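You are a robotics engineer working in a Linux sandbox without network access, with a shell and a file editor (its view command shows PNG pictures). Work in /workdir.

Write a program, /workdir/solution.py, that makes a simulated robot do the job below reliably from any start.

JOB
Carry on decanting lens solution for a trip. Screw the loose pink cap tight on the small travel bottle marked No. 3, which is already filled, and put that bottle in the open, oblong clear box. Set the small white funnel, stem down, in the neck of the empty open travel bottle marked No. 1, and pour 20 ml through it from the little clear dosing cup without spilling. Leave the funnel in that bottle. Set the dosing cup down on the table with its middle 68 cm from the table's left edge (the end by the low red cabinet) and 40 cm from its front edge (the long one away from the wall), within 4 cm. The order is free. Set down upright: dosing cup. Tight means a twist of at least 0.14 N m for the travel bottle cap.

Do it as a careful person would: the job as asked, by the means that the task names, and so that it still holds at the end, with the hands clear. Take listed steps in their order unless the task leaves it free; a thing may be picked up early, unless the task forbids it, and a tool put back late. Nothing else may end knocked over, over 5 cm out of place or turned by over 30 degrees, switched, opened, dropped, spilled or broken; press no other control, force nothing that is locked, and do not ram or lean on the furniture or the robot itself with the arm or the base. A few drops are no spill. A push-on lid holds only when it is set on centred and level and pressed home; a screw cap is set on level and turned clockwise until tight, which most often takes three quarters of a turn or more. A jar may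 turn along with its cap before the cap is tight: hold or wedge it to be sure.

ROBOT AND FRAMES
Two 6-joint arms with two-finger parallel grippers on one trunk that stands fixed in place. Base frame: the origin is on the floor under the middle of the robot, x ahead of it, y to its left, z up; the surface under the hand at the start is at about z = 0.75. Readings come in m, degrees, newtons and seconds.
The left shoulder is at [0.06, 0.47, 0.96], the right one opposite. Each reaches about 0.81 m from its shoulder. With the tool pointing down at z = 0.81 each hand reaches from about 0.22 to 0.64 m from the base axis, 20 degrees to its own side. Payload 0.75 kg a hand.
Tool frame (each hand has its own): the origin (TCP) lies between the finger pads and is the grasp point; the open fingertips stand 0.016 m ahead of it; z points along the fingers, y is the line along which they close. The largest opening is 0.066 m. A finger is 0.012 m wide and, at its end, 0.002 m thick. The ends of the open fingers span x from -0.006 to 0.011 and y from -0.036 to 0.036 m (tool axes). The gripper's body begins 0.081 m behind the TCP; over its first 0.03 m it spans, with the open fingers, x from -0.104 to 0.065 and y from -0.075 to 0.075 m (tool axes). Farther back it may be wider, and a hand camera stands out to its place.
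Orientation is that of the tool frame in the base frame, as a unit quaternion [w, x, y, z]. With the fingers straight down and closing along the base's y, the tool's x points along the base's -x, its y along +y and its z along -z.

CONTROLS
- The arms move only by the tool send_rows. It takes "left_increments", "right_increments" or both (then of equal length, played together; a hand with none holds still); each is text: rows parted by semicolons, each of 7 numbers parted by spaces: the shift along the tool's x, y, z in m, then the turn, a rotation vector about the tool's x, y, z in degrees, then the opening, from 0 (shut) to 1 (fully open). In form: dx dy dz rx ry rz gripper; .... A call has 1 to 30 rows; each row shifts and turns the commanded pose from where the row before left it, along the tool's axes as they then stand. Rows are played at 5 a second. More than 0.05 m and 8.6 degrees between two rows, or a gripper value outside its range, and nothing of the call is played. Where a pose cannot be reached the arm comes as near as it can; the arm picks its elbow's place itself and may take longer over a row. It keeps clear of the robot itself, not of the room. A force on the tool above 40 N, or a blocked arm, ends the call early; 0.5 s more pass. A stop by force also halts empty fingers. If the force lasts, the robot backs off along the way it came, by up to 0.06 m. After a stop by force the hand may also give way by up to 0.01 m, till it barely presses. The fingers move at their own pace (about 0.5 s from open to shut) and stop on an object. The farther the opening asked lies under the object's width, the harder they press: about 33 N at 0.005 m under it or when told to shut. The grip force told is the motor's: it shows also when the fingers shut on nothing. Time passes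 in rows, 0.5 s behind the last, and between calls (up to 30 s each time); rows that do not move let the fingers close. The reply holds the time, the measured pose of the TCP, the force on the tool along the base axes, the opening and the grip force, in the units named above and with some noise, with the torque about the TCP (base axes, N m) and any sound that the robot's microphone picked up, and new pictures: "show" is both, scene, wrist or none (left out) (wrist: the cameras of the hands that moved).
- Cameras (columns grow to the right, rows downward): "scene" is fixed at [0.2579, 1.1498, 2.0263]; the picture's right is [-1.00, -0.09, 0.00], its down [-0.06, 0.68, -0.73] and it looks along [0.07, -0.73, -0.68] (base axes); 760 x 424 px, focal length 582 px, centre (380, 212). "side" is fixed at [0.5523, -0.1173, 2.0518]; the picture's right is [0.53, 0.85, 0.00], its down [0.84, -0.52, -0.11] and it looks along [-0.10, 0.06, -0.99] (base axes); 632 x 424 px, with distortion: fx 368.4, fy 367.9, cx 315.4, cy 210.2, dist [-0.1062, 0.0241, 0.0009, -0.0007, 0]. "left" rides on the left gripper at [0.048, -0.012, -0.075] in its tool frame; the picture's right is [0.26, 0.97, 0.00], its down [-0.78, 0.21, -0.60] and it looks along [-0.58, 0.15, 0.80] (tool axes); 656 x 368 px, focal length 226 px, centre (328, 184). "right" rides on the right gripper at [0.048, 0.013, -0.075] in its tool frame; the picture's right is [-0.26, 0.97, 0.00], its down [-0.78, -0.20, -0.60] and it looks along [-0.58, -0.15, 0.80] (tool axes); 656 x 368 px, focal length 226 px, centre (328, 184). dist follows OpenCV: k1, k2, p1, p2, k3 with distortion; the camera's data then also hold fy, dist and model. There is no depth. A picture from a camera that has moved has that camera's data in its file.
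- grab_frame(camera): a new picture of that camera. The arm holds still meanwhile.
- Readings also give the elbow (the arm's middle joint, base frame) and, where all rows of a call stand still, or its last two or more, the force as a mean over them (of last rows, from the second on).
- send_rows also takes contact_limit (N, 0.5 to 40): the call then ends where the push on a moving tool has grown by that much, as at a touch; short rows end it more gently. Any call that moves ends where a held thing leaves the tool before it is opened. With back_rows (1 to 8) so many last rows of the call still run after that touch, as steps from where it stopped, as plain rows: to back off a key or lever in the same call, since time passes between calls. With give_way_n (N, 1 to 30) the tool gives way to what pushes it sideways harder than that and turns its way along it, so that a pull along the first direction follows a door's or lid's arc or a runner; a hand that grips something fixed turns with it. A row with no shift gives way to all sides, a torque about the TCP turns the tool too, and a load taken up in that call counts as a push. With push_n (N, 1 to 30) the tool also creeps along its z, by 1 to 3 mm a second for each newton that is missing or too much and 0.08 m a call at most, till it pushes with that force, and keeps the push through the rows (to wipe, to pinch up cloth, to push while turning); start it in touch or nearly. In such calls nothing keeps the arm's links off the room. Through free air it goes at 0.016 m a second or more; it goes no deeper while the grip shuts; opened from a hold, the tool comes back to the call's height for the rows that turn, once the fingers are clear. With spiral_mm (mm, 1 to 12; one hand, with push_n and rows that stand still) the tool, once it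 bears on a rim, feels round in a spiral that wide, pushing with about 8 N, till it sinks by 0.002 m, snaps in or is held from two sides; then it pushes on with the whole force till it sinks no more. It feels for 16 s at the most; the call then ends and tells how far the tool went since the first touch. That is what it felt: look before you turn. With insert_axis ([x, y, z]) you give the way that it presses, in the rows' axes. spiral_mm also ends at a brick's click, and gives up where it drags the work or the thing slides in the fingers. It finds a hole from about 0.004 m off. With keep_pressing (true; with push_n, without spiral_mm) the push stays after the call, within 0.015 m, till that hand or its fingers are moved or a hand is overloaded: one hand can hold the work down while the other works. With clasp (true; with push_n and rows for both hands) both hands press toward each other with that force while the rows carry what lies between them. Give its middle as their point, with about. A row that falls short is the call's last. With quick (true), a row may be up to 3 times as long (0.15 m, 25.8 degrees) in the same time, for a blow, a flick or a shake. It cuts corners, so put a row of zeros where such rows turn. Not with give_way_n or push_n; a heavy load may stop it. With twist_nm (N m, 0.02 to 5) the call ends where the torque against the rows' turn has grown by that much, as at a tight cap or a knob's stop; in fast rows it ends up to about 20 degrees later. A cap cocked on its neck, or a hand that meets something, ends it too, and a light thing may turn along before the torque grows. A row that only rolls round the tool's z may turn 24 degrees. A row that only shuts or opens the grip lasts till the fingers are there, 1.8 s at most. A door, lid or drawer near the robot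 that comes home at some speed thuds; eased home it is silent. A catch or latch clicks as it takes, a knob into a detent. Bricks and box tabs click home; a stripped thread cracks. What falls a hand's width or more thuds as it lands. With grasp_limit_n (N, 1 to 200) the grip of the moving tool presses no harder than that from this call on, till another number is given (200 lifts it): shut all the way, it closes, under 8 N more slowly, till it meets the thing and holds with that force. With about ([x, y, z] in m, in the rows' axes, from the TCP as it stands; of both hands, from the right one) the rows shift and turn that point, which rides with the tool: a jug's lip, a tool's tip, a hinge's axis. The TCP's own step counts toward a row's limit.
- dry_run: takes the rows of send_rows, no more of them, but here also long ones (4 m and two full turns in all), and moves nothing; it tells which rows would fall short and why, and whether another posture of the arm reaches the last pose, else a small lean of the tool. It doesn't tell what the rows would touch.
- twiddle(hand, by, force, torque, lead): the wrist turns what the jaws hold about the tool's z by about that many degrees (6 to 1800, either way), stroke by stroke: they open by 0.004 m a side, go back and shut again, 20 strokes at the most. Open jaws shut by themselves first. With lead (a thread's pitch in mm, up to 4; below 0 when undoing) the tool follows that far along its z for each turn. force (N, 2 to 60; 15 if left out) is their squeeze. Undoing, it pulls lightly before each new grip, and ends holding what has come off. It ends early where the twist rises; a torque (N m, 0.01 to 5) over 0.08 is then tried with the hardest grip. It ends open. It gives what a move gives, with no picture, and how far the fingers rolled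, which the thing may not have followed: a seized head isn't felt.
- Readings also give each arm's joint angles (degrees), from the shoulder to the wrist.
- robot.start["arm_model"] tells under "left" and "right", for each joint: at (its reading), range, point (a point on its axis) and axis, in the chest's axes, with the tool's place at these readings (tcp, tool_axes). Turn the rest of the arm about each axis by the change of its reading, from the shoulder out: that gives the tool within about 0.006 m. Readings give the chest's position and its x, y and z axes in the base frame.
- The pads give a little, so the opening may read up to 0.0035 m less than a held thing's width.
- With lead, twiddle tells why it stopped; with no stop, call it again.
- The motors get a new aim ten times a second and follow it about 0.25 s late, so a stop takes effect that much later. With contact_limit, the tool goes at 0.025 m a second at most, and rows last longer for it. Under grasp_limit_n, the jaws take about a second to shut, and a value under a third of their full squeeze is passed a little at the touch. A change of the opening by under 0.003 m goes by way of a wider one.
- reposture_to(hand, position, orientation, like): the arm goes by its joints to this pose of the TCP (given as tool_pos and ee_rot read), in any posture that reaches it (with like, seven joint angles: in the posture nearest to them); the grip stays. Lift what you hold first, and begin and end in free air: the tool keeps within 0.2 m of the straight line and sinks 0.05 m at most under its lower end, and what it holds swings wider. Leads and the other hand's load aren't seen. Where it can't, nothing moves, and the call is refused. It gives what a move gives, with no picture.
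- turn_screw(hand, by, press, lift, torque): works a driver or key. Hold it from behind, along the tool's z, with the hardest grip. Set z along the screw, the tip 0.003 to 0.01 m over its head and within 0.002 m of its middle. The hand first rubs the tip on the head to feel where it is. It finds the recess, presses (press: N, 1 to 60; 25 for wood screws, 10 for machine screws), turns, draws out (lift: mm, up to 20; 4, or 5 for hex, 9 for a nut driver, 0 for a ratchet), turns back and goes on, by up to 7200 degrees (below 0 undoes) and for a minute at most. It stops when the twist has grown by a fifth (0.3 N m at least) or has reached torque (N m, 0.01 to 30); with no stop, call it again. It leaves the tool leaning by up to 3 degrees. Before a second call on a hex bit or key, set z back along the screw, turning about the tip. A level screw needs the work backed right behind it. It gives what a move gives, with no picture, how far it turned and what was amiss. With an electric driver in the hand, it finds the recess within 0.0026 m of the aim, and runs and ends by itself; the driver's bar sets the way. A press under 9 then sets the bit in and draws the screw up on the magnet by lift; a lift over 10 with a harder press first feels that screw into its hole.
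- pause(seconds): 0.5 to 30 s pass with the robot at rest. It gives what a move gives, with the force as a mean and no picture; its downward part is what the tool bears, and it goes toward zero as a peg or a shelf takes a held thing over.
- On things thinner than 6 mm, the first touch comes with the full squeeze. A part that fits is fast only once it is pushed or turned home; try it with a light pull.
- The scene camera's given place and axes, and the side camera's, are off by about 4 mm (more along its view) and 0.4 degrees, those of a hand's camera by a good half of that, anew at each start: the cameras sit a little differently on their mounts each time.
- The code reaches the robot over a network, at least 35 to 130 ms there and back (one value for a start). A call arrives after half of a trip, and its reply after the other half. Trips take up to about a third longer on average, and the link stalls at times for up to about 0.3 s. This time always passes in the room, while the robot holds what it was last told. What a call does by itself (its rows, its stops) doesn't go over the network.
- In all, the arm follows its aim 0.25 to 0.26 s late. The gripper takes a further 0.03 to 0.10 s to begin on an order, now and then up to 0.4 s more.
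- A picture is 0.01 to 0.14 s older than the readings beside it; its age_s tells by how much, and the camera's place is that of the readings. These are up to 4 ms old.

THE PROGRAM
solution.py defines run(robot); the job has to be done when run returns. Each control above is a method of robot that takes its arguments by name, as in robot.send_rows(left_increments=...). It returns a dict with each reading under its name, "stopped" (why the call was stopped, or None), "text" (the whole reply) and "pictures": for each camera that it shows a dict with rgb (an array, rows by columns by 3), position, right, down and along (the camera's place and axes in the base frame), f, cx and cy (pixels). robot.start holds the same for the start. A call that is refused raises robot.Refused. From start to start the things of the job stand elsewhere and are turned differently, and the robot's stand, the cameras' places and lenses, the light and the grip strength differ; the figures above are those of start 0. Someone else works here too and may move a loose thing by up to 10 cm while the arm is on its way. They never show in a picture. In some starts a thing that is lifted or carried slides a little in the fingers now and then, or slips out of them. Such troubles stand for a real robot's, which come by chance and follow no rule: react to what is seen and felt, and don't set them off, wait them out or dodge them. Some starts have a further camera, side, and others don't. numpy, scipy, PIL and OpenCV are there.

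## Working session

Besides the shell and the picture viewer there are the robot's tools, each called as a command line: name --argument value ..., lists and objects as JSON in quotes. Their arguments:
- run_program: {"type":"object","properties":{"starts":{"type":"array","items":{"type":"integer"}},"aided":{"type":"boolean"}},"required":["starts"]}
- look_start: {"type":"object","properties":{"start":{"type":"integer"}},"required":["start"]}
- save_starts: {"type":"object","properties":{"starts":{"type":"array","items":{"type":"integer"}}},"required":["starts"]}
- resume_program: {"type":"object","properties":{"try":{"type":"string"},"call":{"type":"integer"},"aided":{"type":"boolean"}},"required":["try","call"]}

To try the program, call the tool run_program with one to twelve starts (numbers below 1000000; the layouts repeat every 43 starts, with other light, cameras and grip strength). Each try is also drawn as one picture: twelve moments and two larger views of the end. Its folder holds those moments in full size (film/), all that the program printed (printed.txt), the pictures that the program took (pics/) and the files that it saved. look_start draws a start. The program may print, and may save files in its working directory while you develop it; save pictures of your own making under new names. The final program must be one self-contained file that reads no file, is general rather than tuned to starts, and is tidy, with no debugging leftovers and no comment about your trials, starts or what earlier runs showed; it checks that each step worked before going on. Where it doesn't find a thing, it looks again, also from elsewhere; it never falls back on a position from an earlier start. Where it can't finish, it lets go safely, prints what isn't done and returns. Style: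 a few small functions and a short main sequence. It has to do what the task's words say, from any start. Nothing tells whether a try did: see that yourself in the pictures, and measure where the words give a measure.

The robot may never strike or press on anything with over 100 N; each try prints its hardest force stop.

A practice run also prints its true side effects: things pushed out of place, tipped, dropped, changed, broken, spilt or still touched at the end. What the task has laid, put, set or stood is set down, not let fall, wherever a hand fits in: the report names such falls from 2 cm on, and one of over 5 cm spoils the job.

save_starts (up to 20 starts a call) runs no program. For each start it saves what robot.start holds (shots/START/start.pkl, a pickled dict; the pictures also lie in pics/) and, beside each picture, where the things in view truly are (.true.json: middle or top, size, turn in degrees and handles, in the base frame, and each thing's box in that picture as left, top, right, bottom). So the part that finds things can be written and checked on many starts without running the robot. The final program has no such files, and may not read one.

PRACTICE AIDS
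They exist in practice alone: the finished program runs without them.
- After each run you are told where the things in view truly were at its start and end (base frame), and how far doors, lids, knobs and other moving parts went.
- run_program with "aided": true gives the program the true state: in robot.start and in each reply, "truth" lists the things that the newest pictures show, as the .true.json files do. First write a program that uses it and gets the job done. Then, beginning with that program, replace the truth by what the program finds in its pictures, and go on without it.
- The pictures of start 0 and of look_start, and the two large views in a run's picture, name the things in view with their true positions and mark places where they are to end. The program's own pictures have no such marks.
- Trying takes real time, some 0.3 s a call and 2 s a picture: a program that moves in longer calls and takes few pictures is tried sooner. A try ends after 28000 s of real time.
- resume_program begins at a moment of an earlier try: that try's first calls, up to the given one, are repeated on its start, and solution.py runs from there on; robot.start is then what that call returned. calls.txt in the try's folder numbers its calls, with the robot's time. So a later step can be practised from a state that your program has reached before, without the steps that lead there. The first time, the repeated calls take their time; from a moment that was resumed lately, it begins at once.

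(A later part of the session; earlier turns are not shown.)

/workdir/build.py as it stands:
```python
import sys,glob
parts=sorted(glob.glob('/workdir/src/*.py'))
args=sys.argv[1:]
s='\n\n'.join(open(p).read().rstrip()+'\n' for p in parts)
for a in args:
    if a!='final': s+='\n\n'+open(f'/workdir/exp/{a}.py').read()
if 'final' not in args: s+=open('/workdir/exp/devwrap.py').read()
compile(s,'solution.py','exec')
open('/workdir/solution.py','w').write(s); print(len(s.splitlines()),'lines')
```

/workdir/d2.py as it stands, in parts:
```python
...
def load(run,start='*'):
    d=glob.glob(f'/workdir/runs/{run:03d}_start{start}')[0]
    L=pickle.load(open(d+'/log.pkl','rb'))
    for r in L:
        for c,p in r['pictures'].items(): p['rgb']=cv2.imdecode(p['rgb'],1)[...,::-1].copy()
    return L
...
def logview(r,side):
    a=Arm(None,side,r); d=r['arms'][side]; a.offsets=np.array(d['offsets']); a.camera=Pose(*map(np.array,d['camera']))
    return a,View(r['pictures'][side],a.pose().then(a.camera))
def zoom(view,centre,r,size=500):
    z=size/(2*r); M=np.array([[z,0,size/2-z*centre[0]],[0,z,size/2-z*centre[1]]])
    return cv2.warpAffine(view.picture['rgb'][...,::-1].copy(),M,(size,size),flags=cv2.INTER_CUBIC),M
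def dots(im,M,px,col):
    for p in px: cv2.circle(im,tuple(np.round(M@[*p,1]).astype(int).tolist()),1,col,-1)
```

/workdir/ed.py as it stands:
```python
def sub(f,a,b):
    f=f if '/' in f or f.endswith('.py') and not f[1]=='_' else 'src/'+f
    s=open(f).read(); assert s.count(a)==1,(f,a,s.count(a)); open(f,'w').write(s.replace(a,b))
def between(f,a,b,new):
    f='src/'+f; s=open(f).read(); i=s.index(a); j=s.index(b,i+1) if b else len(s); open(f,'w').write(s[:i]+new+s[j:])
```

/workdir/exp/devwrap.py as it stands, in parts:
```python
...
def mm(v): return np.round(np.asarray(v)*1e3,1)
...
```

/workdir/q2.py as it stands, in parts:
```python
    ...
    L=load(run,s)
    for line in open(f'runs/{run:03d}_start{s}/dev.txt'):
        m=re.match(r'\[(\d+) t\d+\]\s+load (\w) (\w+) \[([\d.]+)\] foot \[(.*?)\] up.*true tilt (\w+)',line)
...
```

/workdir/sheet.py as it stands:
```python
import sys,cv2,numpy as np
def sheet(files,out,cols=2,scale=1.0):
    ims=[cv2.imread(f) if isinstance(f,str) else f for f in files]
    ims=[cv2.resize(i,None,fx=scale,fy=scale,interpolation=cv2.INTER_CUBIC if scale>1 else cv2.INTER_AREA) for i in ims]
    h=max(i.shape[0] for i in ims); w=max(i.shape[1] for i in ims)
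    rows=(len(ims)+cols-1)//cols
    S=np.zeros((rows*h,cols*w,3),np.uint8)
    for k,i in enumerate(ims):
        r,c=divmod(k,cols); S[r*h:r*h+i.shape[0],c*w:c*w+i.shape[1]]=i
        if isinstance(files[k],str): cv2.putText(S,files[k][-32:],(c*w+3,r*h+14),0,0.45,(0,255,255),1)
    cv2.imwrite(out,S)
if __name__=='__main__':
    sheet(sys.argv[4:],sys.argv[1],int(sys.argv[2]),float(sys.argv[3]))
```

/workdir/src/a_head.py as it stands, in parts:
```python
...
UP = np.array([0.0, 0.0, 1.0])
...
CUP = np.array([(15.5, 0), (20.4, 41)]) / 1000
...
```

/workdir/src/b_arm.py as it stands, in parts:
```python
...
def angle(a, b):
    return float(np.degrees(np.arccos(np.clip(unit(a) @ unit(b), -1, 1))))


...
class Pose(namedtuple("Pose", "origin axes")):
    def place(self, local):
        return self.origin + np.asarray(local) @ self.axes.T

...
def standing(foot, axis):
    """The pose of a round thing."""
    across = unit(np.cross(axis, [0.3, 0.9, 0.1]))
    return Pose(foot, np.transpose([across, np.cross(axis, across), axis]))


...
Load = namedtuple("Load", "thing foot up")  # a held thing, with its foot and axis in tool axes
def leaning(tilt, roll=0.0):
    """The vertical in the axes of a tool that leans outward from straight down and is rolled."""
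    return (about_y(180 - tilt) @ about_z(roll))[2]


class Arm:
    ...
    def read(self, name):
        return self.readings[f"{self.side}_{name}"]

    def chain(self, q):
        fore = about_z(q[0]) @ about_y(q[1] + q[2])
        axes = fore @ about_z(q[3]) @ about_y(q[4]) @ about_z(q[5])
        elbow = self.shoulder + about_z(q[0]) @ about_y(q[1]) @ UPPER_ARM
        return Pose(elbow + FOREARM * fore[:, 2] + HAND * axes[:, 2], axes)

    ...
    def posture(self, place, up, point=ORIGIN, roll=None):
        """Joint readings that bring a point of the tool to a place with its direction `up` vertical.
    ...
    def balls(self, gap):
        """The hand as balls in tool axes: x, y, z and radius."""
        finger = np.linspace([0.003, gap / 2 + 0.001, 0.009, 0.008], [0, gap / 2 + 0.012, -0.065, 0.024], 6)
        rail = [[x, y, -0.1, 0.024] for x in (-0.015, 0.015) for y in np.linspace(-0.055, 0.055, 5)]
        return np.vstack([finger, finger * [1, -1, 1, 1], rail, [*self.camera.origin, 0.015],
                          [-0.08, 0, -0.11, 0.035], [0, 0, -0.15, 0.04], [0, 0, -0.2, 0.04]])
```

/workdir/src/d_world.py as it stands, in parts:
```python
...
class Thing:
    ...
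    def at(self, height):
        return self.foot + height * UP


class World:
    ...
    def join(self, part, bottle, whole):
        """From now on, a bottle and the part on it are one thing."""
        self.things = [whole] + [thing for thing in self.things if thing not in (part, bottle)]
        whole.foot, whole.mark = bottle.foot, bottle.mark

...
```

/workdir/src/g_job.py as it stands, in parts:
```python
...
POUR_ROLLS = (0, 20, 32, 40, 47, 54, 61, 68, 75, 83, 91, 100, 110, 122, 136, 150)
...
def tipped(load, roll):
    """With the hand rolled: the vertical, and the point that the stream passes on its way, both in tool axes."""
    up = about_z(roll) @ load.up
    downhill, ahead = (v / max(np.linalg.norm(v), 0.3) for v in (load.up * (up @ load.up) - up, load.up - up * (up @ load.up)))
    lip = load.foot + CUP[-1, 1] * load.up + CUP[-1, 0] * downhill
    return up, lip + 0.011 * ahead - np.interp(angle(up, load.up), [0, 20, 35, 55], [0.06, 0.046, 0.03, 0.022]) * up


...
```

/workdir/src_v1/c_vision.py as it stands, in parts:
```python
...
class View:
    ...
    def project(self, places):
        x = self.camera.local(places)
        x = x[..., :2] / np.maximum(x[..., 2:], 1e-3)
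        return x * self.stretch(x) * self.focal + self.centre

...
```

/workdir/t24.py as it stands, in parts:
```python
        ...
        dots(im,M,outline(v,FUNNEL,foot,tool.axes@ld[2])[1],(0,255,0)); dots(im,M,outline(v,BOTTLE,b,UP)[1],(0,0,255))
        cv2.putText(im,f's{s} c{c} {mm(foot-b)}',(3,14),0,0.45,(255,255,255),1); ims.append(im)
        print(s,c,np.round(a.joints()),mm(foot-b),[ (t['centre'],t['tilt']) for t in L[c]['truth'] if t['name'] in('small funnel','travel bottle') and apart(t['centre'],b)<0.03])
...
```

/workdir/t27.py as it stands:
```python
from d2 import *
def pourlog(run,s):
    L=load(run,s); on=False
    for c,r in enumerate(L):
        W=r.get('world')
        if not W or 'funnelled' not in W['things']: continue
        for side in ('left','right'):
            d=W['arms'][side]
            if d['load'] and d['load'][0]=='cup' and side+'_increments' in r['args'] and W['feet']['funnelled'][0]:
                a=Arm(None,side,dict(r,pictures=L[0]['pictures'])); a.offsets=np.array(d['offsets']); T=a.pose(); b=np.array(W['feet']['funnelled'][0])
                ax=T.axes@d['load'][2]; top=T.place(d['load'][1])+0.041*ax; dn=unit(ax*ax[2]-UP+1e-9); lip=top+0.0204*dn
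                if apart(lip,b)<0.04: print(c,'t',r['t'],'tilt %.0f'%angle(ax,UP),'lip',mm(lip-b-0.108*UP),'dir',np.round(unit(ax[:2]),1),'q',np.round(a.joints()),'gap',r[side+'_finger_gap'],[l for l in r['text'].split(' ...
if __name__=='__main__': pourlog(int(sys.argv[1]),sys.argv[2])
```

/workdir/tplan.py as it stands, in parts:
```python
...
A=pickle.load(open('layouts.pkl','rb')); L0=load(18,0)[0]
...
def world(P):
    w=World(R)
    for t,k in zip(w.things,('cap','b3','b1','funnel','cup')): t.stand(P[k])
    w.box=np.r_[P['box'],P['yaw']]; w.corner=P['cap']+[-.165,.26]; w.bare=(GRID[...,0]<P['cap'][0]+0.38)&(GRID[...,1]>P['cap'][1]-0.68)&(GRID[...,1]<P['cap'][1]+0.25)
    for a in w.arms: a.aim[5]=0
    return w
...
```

```bash
cd /workdir; cat > t28.py <<'E'
exec(open('tplan.py').read().split("if __name__")[0])
w=world(A[0]); w.join(w.funnel,w.empty,w.funnelled); b=w.funnelled; arm=w.right; up=leaning(55); ld=Load(w.cup,-0.025*up-0.002*UP,up)
z,t=np.mgrid[0:0.041:9j,0:6.28:36j].reshape(2,-1); r=np.interp(z,CUP[:,1],CUP[:,0])
cup=standing(ld.foot,up).place(np.c_[r*np.cos(t),r*np.sin(t),z])
def clear(P,rad=0):
    P=P-b.at(b.height); return np.hypot((np.hypot(P[:,0],P[:,1])-0.0253).clip(0),P[:,2].clip(0))-rad
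for roll in POUR_ROLLS:
    T=arm.chain(arm.posture(b.at(b.height),*tipped(ld,roll))); B=arm.balls(0.035); c=clear(T.place(B[:,:3]),B[:,3])
    tips=np.array([[x,y,0.016] for x in(-0.006,0.011) for y in (-0.02,0.02)])
    print(roll,round(angle(T.axes@up,UP)),'ball',c.argmin(),mm(c.min()),'tip',mm(clear(T.place(tips)).min()),'cup',mm(clear(T.place(cup)).min()))
E
python3 t28.py
```

```text
0 0 ball 0 27.2 tip 24.7 cup 19.0
20 16 ball 0 16.8 tip 14.2 cup 10.2
32 26 ball 0 9.7 tip 7.5 cup 9.5
40 33 ball 0 4.2 tip 4.8 cup 9.9
47 38 ball 0 1.8 tip 6.9 cup 10.2
54 44 ball 0 1.6 tip 8.4 cup 11.6
61 49 ball 0 1.8 tip 7.2 cup 12.2
68 55 ball 0 2.3 tip 6.2 cup 12.9
75 60 ball 0 4.4 tip 7.3 cup 14.6
83 66 ball 0 7.1 tip 8.9 cup 16.7
91 72 ball 0 9.7 tip 10.5 cup 18.8
100 78 ball 0 12.5 tip 12.5 cup 20.6
110 84 ball 0 15.7 tip 14.8 cup 22.0
122 92 ball 0 19.4 tip 17.6 cup 22.0
136 99 ball 0 23.6 tip 21.1 cup 22.0
150 105 ball 0 27.7 tip 24.8 cup 22.0
```

```bash
cd /workdir; python3 - <<'E'
from ed import *
sub('g_job.py','lip + 0.011 * ahead - np.interp(angle(up, load.up), [0, 20, 35, 55], [0.06, 0.046, 0.03, 0.022]) * up','lip + 0.013 * ahead - np.interp(angle(up, load.up), [0, 20, 35, 55, 80], [0.06, 0.05, 0.035, 0.026, 0.02]) * up')
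E
python3 t28.py | awk '{printf "%s/%s/%s ",$2,$7,$9}'; python3 build.py common hooks
```

```text
0/24.7/19.0 16/17.5/13.7 26/12.2/13.7 33/9.5/14.3 38/10.2/15.1 44/12.3/16.3 49/11.8/16.9 55/10.7/17.3 60/10.7/18.0 66/11.1/18.8 72/11.6/19.1 78/12.3/19.4 84/14.1/20.0 92/16.8/20.0 99/20.2/20.0 105/23.7/20.0 1417 lines
```

run_program --starts '[2,3,8,13,23,16]' --aided true

```text
start 2: the program ran to its end; ended at 1019 s after 563 calls; force stops 1, the hardest at 40 N; side effects: spilled 7 ml or g; something was spilt; picture: runs/029_start2/film.png
truly, at the start (base frame, m): travel bottle middle [0.449, 0.245, 0.79], turned -10.0 degrees; travel box middle [0.594, 0.001, 0.78], turned -56.0 degrees; small funnel middle [0.381, 0.113, 0.778], turned -109.0 degrees; travel bottle middle [0.404, -0.084, 0.79], turned -156.0 degrees; dosing cup middle [0.467, -0.336, 0.771], turned 48.0 degrees; table top [0.615, -0.02, 0.75], turned -90.0 degrees; travel bottle cap middle [0.33, 0.19, 0.761], turned -90.0 degrees
truly, at the end (base frame, m): travel bottle middle [0.581, 0.025, 0.794], turned -92.0 degrees; travel box middle [0.594, 0.001, 0.78], turned -56.0 degrees; small funnel middle [0.401, -0.079, 0.833], turned -125.0 degrees; travel bottle middle [0.401, -0.079, 0.79], turned -155.0 degrees; dosing cup middle [0.559, -0.233, 0.771], turned 60.0 degrees; table top [0.615, -0.02, 0.75], turned -90.0 degrees; microfibre cloth middle [0.543, -0.592, 0.753], its own corners [[0.454, -0.51, 0.753], [0.46, -0.676, 0.753], [0.627, -0.672, 0.753], [0.621, -0.506, 0.753]], 100% lying open; lens case cap middle [0.684, -0.525, 0.783], turned -90.0 degrees
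truly, parts that move: kitchen scale tare button slides from 0 (shut) to 2 (open) mm: -0 at the start, -0 to -0 on the way, -0 at the end; lens solution bottle flip lid turns from 0 (shut) to 150 (open) degrees: -0 at the start, -0 to -0 on the way, -0 at the end
seat_funnel: the funnel's stem does not find the neck
seat_funnel: the left arm was held up: stopped in row 2 (left hand): the force on the tool passed its limit at 40 N (the readings are from after the stop); the commanded pose is now the measured one

start 3: the program ran to its end; ended at 933 s after 462 calls; force stops 0; side effects: spilled 7 ml or g; something was spilt; picture: runs/029_start3/film.png
truly, at the start (base frame, m): travel bottle middle [0.452, 0.051, 0.79], turned -172.0 degrees; travel box middle [0.649, -0.05, 0.78], turned 101.0 degrees; small funnel middle [0.248, 0.026, 0.778], turned -94.0 degrees; travel bottle middle [0.36, 0.011, 0.79], turned -171.0 degrees; dosing cup middle [0.388, -0.406, 0.771], turned -37.0 degrees; table top [0.565, -0.07, 0.75], turned -90.0 degrees; travel bottle cap middle [0.28, 0.14, 0.761], turned -90.0 degrees
truly, at the end (base frame, m): travel bottle middle [0.655, -0.086, 0.794], turned 49.0 degrees; travel box middle [0.65, -0.053, 0.78], turned 98.0 degrees; small funnel middle [0.36, 0.01, 0.833], turned -108.0 degrees; travel bottle middle [0.36, 0.01, 0.79], turned -168.0 degrees; dosing cup middle [0.525, -0.283, 0.771], turned -27.0 degrees; table top [0.565, -0.07, 0.75], turned -90.0 degrees; microfibre cloth middle [0.493, -0.642, 0.753], its own corners [[0.404, -0.56, 0.753], [0.41, -0.726, 0.753], [0.577, -0.722, 0.753], [0.571, -0.556, 0.753]], 100% lying open; lens case cap middle [0.665, -0.611, 0.783],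 turned -90.0 degrees
truly, parts that move: lens solution bottle flip lid turns from 0 (shut) to 150 (open) degrees: -0 at the start, -0 to -0 on the way, -0 at the end; kitchen scale tare button slides from 0 (shut) to 2 (open) mm: -0 at the start, -0 to -0 on the way, -0 at the end
pack_bottle: the box is out of reach

start 8: the program ran to its end; ended at 659 s after 279 calls; force stops 0; side effects: spilled 6 ml or g; something was spilt; picture: runs/029_start8/film.png
truly, at the start (base frame, m): travel bottle middle [0.492, 0.197, 0.79], turned 48.0 degrees; travel box middle [0.535, -0.078, 0.78], turned -4.0 degrees; small funnel middle [0.247, 0.188, 0.778], turned -153.0 degrees; travel bottle middle [0.347, -0.026, 0.79], turned 146.0 degrees; dosing cup middle [0.478, -0.246, 0.771], turned 8.0 degrees; table top [0.665, -0.02, 0.75], turned -90.0 degrees; travel bottle cap middle [0.38, 0.19, 0.761], turned -90.0 degrees
truly, at the end (base frame, m): travel bottle middle [0.54, -0.075, 0.794], turned -112.0 degrees; travel box middle [0.535, -0.078, 0.78], turned -4.0 degrees; small funnel middle [0.347, -0.026, 0.833], turned -154.0 degrees; travel bottle middle [0.347, -0.026, 0.79], turned 146.0 degrees; dosing cup middle [0.615, -0.233, 0.771], turned 8.0 degrees; table top [0.665, -0.02, 0.75], turned -90.0 degrees; microfibre cloth middle [0.593, -0.592, 0.753], its own corners [[0.504, -0.51, 0.753], [0.511, -0.676, 0.753], [0.677, -0.672, 0.753], [0.671, -0.506, 0.753]], 100% lying open
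truly, parts that move: kitchen scale tare button slides from 0 (shut) to 2 (open) mm: -0 at the start, -0 to -0 on the way, -0 at the end; lens solution bottle flip lid turns from 0 (shut) to 150 (open) degrees: -0 at the start, -0 to -0 on the way, -0 at the end

start 13: the program ran to its end; ended at 768 s after 378 calls; force stops 0; side effects: spilled 6 ml or g; something was spilt; picture: runs/029_start13/film.png
truly, at the start (base frame, m): travel bottle middle [0.474, -0.025, 0.79], turned -88.0 degrees; travel box middle [0.692, -0.145, 0.78], turned 114.0 degrees; small funnel middle [0.255, 0.007, 0.778], turned 81.0 degrees; travel bottle middle [0.293, -0.104, 0.79], turned 83.0 degrees; dosing cup middle [0.471, -0.226, 0.771], turned 77.0 degrees; table top [0.615, -0.12, 0.75], turned -90.0 degrees; travel bottle cap middle [0.33, 0.09, 0.761], turned -90.0 degrees
truly, at the end (base frame, m): travel bottle middle [0.695, -0.144, 0.794], turned 149.0 degrees; travel box middle [0.692, -0.145, 0.78], turned 115.0 degrees; small funnel middle [0.293, -0.104, 0.833], turned 83.0 degrees; travel bottle middle [0.293, -0.104, 0.79], turned 83.0 degrees; dosing cup middle [0.563, -0.333, 0.771], turned 65.0 degrees; table top [0.615, -0.12, 0.75], turned -90.0 degrees; microfibre cloth middle [0.543, -0.692, 0.753], its own corners [[0.454, -0.61, 0.753], [0.46, -0.776, 0.753], [0.627, -0.772, 0.753], [0.621, -0.606, 0.753]], 100% lying open
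truly, parts that move: lens solution bottle flip lid turns from 0 (shut) to 150 (open) degrees: -0 at the start, -0 to -0 on the way, -0 at the end

start 23: the program ran to its end; ended at 754 s after 327 calls; force stops 0; side effects: spilled 6 ml or g; something was spilt; picture: runs/029_start23/film.png
truly, at the start (base frame, m): travel bottle middle [0.42, 0.219, 0.79], turned -83.0 degrees; travel box middle [0.531, 0.145, 0.78], turned -116.0 degrees; small funnel middle [0.268, 0.025, 0.778], turned -67.0 degrees; travel bottle middle [0.448, -0.11, 0.79], turned 89.0 degrees; dosing cup middle [0.505, -0.125, 0.771], turned 162.0 degrees; table top [0.615, 0.03, 0.75], turned -90.0 degrees; travel bottle cap middle [0.33, 0.24, 0.761], turned -90.0 degrees
truly, at the end (base frame, m): travel bottle middle [0.521, 0.151, 0.794], turned 179.0 degrees; travel box middle [0.531, 0.145, 0.78], turned -116.0 degrees; small funnel middle [0.448, -0.11, 0.833], turned -91.0 degrees; travel bottle middle [0.448, -0.11, 0.79], turned 89.0 degrees; dosing cup middle [0.573, -0.178, 0.771], turned 144.0 degrees; table top [0.615, 0.03, 0.75], turned -90.0 degrees; microfibre cloth middle [0.543, -0.542, 0.753], its own corners [[0.454, -0.46, 0.753], [0.46, -0.626, 0.753], [0.627, -0.622, 0.753], [0.621, -0.456, 0.753]], 100% lying open; travel bottle cap middle [0.521, 0.151, 0.827], turned -25.0 degrees; lens case cap middle [0.679, -0.475, 0.783], turned -90.0 degrees; kitchen scale middle [0.529, -0.755, 0.759], turned -90.0 degrees; kitchen scale tare button middle [0.443, -0.81, 0.769], slid to -0.0 (shut 0.0, open 0.002)
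truly, parts that move: kitchen scale tare button slides from 0 (shut) to 2 (open) mm: -0 at the start, -0 to -0 on the way, -0 at the end; lens solution bottle flip lid turns from 0 (shut) to 150 (open) degrees: -0 at the start, -0 to -0 on the way, -0 at the end

start 16: the program ran to its end; ended at 1685 s after 702 calls; force stops 0; side effects: none; picture: runs/029_start16/film.png
truly, at the start (base frame, m): travel bottle middle [0.48, 0.147, 0.79], turned 92.0 degrees; travel box middle [0.661, -0.143, 0.78], turned 99.0 degrees; small funnel middle [0.226, -0.092, 0.778], turned 44.0 degrees; travel bottle middle [0.453, -0.138, 0.79], turned -43.0 degrees; dosing cup middle [0.51, -0.268, 0.771], turned 53.0 degrees; table top [0.615, -0.12, 0.75], turned -90.0 degrees; travel bottle cap middle [0.33, 0.09, 0.761], turned -90.0 degrees
truly, at the end (base frame, m): travel bottle middle [0.663, -0.146, 0.794], turned -47.0 degrees; travel box middle [0.658, -0.144, 0.78], turned 101.0 degrees; small funnel middle [0.246, -0.197, 0.765], turned 25.0 degrees; travel bottle middle [0.453, -0.138, 0.79], turned -43.0 degrees; dosing cup middle [0.563, -0.333, 0.771], turned 45.0 degrees; table top [0.615, -0.12, 0.75], turned -90.0 degrees; microfibre cloth middle [0.543, -0.692, 0.753], its own corners [[0.454, -0.61, 0.753], [0.461, -0.776, 0.753], [0.627, -0.772, 0.753], [0.621, -0.606, 0.753]], 100% lying open
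truly, parts that move: lens solution bottle flip lid turns from 0 (shut) to 150 (open) degrees: -0 at the start, -0 to -0 on the way, -0 at the end
seat_funnel: the funnel is not in the hand
seat_funnel: cannot find the funnel
seat_funnel: cannot find the funnel
seat_funnel: cannot find the funnel
Not done: pouring into bottle No. 1
```

```bash
cd /workdir; python3 - <<'E'
from d2 import *
import re
ims=[]
for run,s in ((29,2),(29,8),(29,13),(29,23)):
    L=load(run,s); txt=open(f'runs/{run:03d}_start{s}/dev.txt').read()
    c=int(re.findall(r'\[(\d+) t\d+\]   filled\? b1',txt)[-1])
    a,v=logview(L[c],'right'); b=np.array(L[c]['world']['feet']['funnelled'][0])
    im,M=zoom(v,v.project(b+0.04*UP),100,640); im=im[60:520]; M[1,2]-=60
    for d,col in (((0.04,0,0),(0,0,255)),((0,0.04,0),(0,255,0))): dots(im,M,v.project(b+np.outer(np.linspace(0.5,1,12),d)),col)
    cv2.putText(im,f's{s} c{c}',(3,14),0,0.5,(255,255,255),1); ims.append(im)
cv2.imwrite('v/a.png',np.vstack([np.hstack(ims[:2]),np.hstack(ims[2:])]))
E
python3 t27.py 29 8 | sed 's/  */ /g' | awk 'NR%3==0'
```

```text
229 t 522.1 tilt 0 lip [10.6 17.9 59.3] dir [0.5 0.8] q [ 56. 18. 116. -1. -7. 1.] gap 0.0338 []
232 t 531.3 tilt 16 lip [10.8 -5.7 52. ] dir [-0.9 0.5] q [ 52. 19. 115. 0. -8. -20.] gap 0.0338 []
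235 t 540.9 tilt 32 lip [12.2 -5.6 36.2] dir [-0.9 0.4] q [ 52. 20. 115. -1. -9. -38.] gap 0.0338 []
238 t 546.5 tilt 38 lip [12.1 -5.5 32.7] dir [-0.9 0.4] q [ 52. 20. 114. 1. -8. -47.] gap 0.0338 []
241 t 554.1 tilt 49 lip [11.8 -4.4 27.8] dir [-0.9 0.3] q [ 52. 21. 114. -1. -8. -59.] gap 0.0338 []
244 t 559.7 tilt 55 lip [12.6 -3.6 26.4] dir [-1. 0.3] q [ 52. 21. 113. -1. -8. -67.] gap 0.0338 []
247 t 567.7 tilt 66 lip [12.8 -2.2 22.5] dir [-1. 0.2] q [ 53. 21. 112. -1. -7. -82.] gap 0.0338 []
250 t 573.7 tilt 71 lip [11.1 -0.8 22.7] dir [-1. 0.1] q [ 53. 21. 112. -2. -7. -88.] gap 0.0338 []
253 t 582.9 tilt 84 lip [12.5 0.9 18.9] dir [-1. -0.1] q [ 54. 21. 111. -2. -6. -108.] gap 0.0338 []
256 t 590.1 tilt 91 lip [13.2 1.5 18.4] dir [-1. -0.2] q [ 54. 21. 111. 1. -6. -123.] gap 0.0338 []
259 t 602.5 tilt 105 lip [10.6 7.9 20.5] dir [-0.9 -0.5] q [ 55. 21. 111. -4. -6. -146.] gap 0.0338 []
262 t 612.3 tilt 84 lip [11.9 -0.5 23.8] dir [-1. -0.1] q [ 54. 20. 111. -1. -5. -109.] gap 0.0338 []
265 t 625.7 tilt 0 lip [18.9 7.1 67.3] dir [0.9 0.5] q [ 56. 17. 116. -4. -6. 5.] gap 0.0331 []
```

View /workdir/v/a.png

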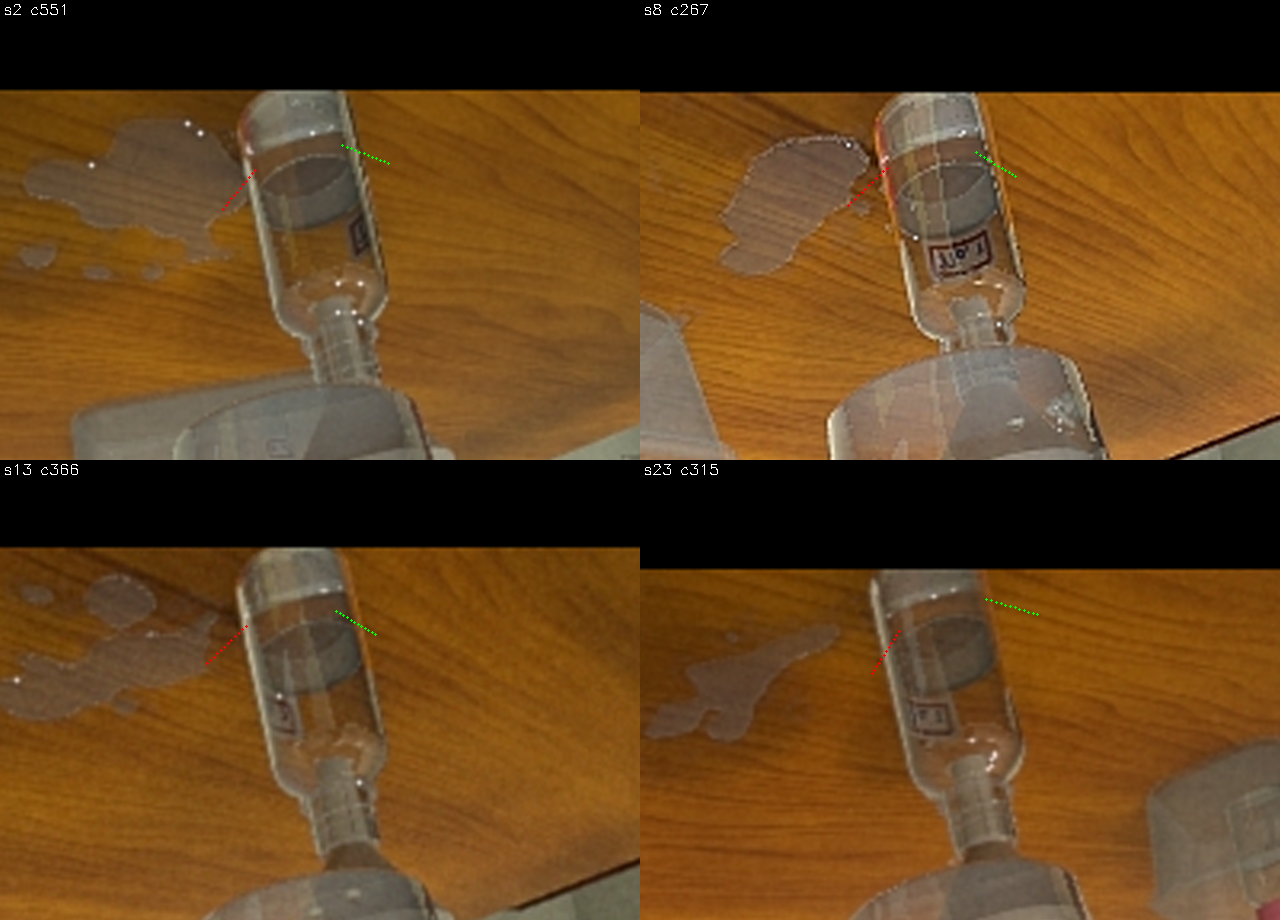

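```bash
cd /workdir; ls; wc -l src/*.py; cat src/g_job.py
```

```text
build.py
cal.py
cal2.py
crops.py
d2.py
dev.py
ed.py
exp
lay.py
layouts.pkl
maps.pkl
moves.py
obs2.pkl
pics
plot.py
prof.py
q1.py
q2.py
q3.py
q4.py
runs
sheet.py
shots
sight18.pkl
solution.py
src
src_v0
src_v1
start0
state.py
summ.py
t1.py
t10.py
t11.py
t12.py
t13.py
t14.py
t15.py
t16.py
t17.py
t18.py
t19.py
t2.py
t20.py
t21.py
t22.py
t23.py
t24.py
t25.py
t26.py
t27.py
t28.py
t3.py
t4.py
t5.py
t6.py
t7.py
t8.py
t9.py
tips.py
tplan.py
tr.sh
v
wood.py
   41 src/a_head.py
  301 src/b_arm.py
  247 src/c_vision.py
  144 src/d_world.py
  202 src/e_search.py
  123 src/f_handling.py
  187 src/g_job.py
 1245 total
# ---------------------------------------------------------------- the job

TIGHT = 0.21  # N m on the wrist's reading, which has the joint's friction in it
CUP_GOAL = np.array([0.40, -0.68])  # from the table's front left corner
POUR_TILTS = (55, 50)
POUR_ROLLS = (0, 20, 32, 40, 47, 54, 61, 68, 75, 83, 91, 100, 110, 122, 136, 150)


def screw_cap_on(world):
    arm, bottle = world.left, world.full
    shift(world, bottle, lambda spot: workable(world, Grip(arm, -UP, 0), world.capped, spot, bottle))
    take(world, world.cap, grips([arm], [0]), lambda grip: grip.arm is arm)
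    arm.travel(bottle.at(0.15), arm.load.up, arm.load.foot, roll=-160)
    for height in (0.15, 0.115):
        hover(world, arm, bottle, height)
    arm.home_in(bottle.at(bottle.height))
    arm.rows([STILL] * 8, push_n=5)
    if arm.load_foot()[2] < TABLE + 0.074:
        arm.rows([[0, 0, 0, 0, 0, 15]] * 21, push_n=6)
    for lift in (0.02, SAFE - 0.02):
        arm.move(arm.pose().origin + lift * UP, speed=0.05 + lift / 2)
    if locate(arm.view(), BOTTLE, bottle.foot, span=0.006).score > FAIR_FIT:
        raise Trouble("the cap did not take hold of the bottle")
    bottle.foot, arm.load = None, Load(world.capped, arm.load.foot - 0.063 * arm.load.up, arm.load.up)
    world.join(world.cap, bottle, world.capped)


def twist_home(arm):
    """Turn the hand on till the torque shows that the cap is tight."""
    torque = 0
    for _ in range(3):
        stop = arm.rows([[0, 0, 0, 0, 0, 3.5]] * 28, twist_nm=max(TIGHT - torque, 0.05))["stopped"] or ""
        torque = max(arm.read("moment")[2], 0)
        feel_load(arm)
        if "torque" in stop or torque > TIGHT:
            return
    raise Trouble("the cap did not come tight")


def tighten_cap(world):
    """The right hand holds the bottle in the air while the left one turns the cap."""
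    left, right = world.arms
    take(world, world.capped, grips([left], [0]), lambda grip: grip.arm is left and angle(grip.up, -UP) < 6)
    world.use(left).travel(np.array([0.33, 0.12, 1.0]), -UP, roll=-140)
    check_load(left)
    body = left.pose().place(left.load.foot + 0.026 * left.load.up)
    right.go(body, leaning(90), 0.12 * UP)
    try:
        for back, speed in ((0.06, 0.1), (-0.002, 0.05)):
            right.move(body, back * UP, speed=speed, within=0.003)
        right.grip(0, 200)
        if abs(right.gap - world.capped.width) > 0.007:
            raise Trouble("the right hand has no good hold of the bottle")
        twist_home(left)
    finally:
        right.forget_aim()
        right.grip(0.066)
        right.move(right.pose().origin, 0.12 * UP, speed=0.1)
        right.park()


def pack_bottle(world):
    def spot_for(grip):
        spots = (on_table(world.box, 0.002) + along * about_z(world.box[2])[:, 0] for along in (0, -0.03, 0.03))
        return next((spot for spot in spots if workable(world, grip, bottle, spot, "box")), None)

    bottle, box = world.capped, world.box
    world.need(bottle)
    arm = take(world, bottle, grips(world.nearest_arms(box), (25, 35, 15, 45, 0, 50, 55)), lambda grip: spot_for(grip) is not None)
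    if not sees_box(world, arm, box) or apart(box, world.box) > 0.03:
        raise Trouble("the box is not where it should be")
    spot = spot_for(held(arm))
    if spot is None:
        raise NoRoom("the box is out of reach")
    set_down(world, arm, spot)
    view = arm.view()
    if sample(view.pink, view.project(bottle.at(0.078) + np.mgrid[-1:1:5j, -1:1:5j, 0:1].T * 0.01)).mean() < 0.3:
        raise Trouble("the bottle is not in the box")
    world.things.remove(bottle)


def free_cup(world):
    """Move the cup if the bottle, with the funnel in it, would keep the pouring hand from it."""
    world.need(world.cup, world.empty)
    later = copy(world)
    later.join(world.funnel, world.empty, world.funnelled)
    choice = grips(world.nearest_arms(world.cup.foot), POUR_TILTS)
    shift(world, world.cup, lambda spot: first_workable(later, choice, world.cup, spot))


def seat_funnel(world):
    """The stem has hardly any play in the neck, so it is set on gently, and anew if it meets the rim."""
    funnel, bottle = world.funnel, world.empty
    world.need(funnel, bottle)
    arms = world.nearest_arms(bottle.foot)
    arm = take(world, funnel, grips(arms, (25, 32, 18)) + sideways_grips(arms, (25,)) + grips(arms, (12.5,)),
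               lambda grip: workable(world, grip, funnel, bottle.at(0.052), bottle))
    hover(world, arm, bottle, SAFE)
    for aside in (0, -0.001, 0.001, 0, -0.002, 0.002):
        hover(world, arm, bottle, 0.1)
        arm.home_in(bottle.at(0.078) + aside * unit(arm.pose().axes[:, 0] * [1, 1, 0]))
        check_load(arm)
        if arm.load_foot()[2] < bottle.at(0.0755)[2]:
            break
    else:
        raise Trouble("the funnel's stem does not find the neck")
    for height in (0.062, 0.053):
        arm.nudge(arm.turns_to(bottle.at(height)))
    world.join(funnel, bottle, world.funnelled)
    release(arm)
    world.confirm(arm, world.funnelled, arm.view())


def tipped(load, roll):
    """With the hand rolled: the vertical, and the point that the stream passes on its way, both in tool axes."""
    up = about_z(roll) @ load.up
    downhill, ahead = (v / max(np.linalg.norm(v), 0.3) for v in (load.up * (up @ load.up) - up, load.up - up * (up @ load.up)))
    lip = load.foot + CUP[-1, 1] * load.up + CUP[-1, 0] * downhill
    return up, lip + 0.013 * ahead - np.interp(angle(up, load.up), [0, 20, 35, 55, 80], [0.06, 0.05, 0.035, 0.026, 0.02]) * up


def pour(world):
    cup, bottle = world.cup, world.funnelled
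    world.need(cup, bottle)
    arm = take(world, cup, grips(world.nearest_arms(cup.foot) if cup.foot is not None else world.arms, POUR_TILTS),
               lambda grip: grip.roll is None and angle(grip.up, -UP) > 40 and workable(world, grip, cup, bottle.at(SAFE), bottle))
    lookout = bottle.at(SAFE) + 0.125 * unit((arm.shoulder - bottle.foot) * [1, 1, 0])
    arm.carry(lookout, speed=0.12)
    world.confirm(arm, bottle, check_load(arm))
    for roll in POUR_ROLLS:
        feel_load(arm)
        arm.go(bottle.at(bottle.height), *tipped(arm.load, roll), speed=0.03 if roll else 0.1, within=0.003)
        arm.rows([STILL] * 3)
    arm.rows([STILL] * 15)
    for roll in (110, 70, 35, 0):
        arm.go(bottle.at(bottle.height + 0.008), *tipped(arm.load, roll), speed=0.1)
    arm.carry(lookout, speed=0.12)
    view = check_load(arm)
    world.confirm(arm, bottle, view)
    if not is_filled(view, bottle, Fit(bottle.foot, UP, 1)):
        raise Trouble("there is no liquid to be seen in the bottle")


def park_cup(world):
    cup, middle = world.cup, on_table(world.corner + CUP_GOAL)
    goal = max([middle] + [middle + about_z(turn) @ [0.012, 0, 0] for turn in range(0, 360, 45)],
               key=lambda spot: min(world.gap(spot, cup), 0.1))
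    if cup.foot is None or apart(cup.foot, goal) > 0.012:
        arm = take(world, cup, grips(world.nearest_arms(goal), (35, 25, 45, 15, 0)),
                   lambda grip: workable(world, grip, cup, goal))
        set_down(world, arm, goal)
        world.confirm(arm, cup, arm.view())


def clear_hands(world):
    for arm in world.arms:
        if arm.load:
            put_aside(world, arm)
    for arm in world.arms:
        arm.park()


def attempt(world, step):
    """Whether a step worked within a few tries, with a fresh look at everything before each new one."""
    world.least_bend = ELBOW_BENT
    for again in range(4):
        try:
            if again:
                regroup(world)
            step(world)
            return True
        except (Trouble, world.robot.Refused) as trouble:
            print(f"{step.__name__}: {trouble}")
            world.least_bend -= 7 if isinstance(trouble, NoRoom) else 3
    return False


def run(robot):
    world = World(robot)
    ready = attempt(world, take_stock)
    for part, steps in (("capping and packing bottle No. 3", (screw_cap_on, tighten_cap, pack_bottle)),
                        ("pouring into bottle No. 1", (free_cup, seat_funnel, pour)),
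                        ("setting the dosing cup in its place", (park_cup,))):
        if not (ready and all(attempt(world, step) for step in steps)):
            print(f"Not done: {part}")
    if not attempt(world, clear_hands):
        print("Not done: clearing the hands")
```

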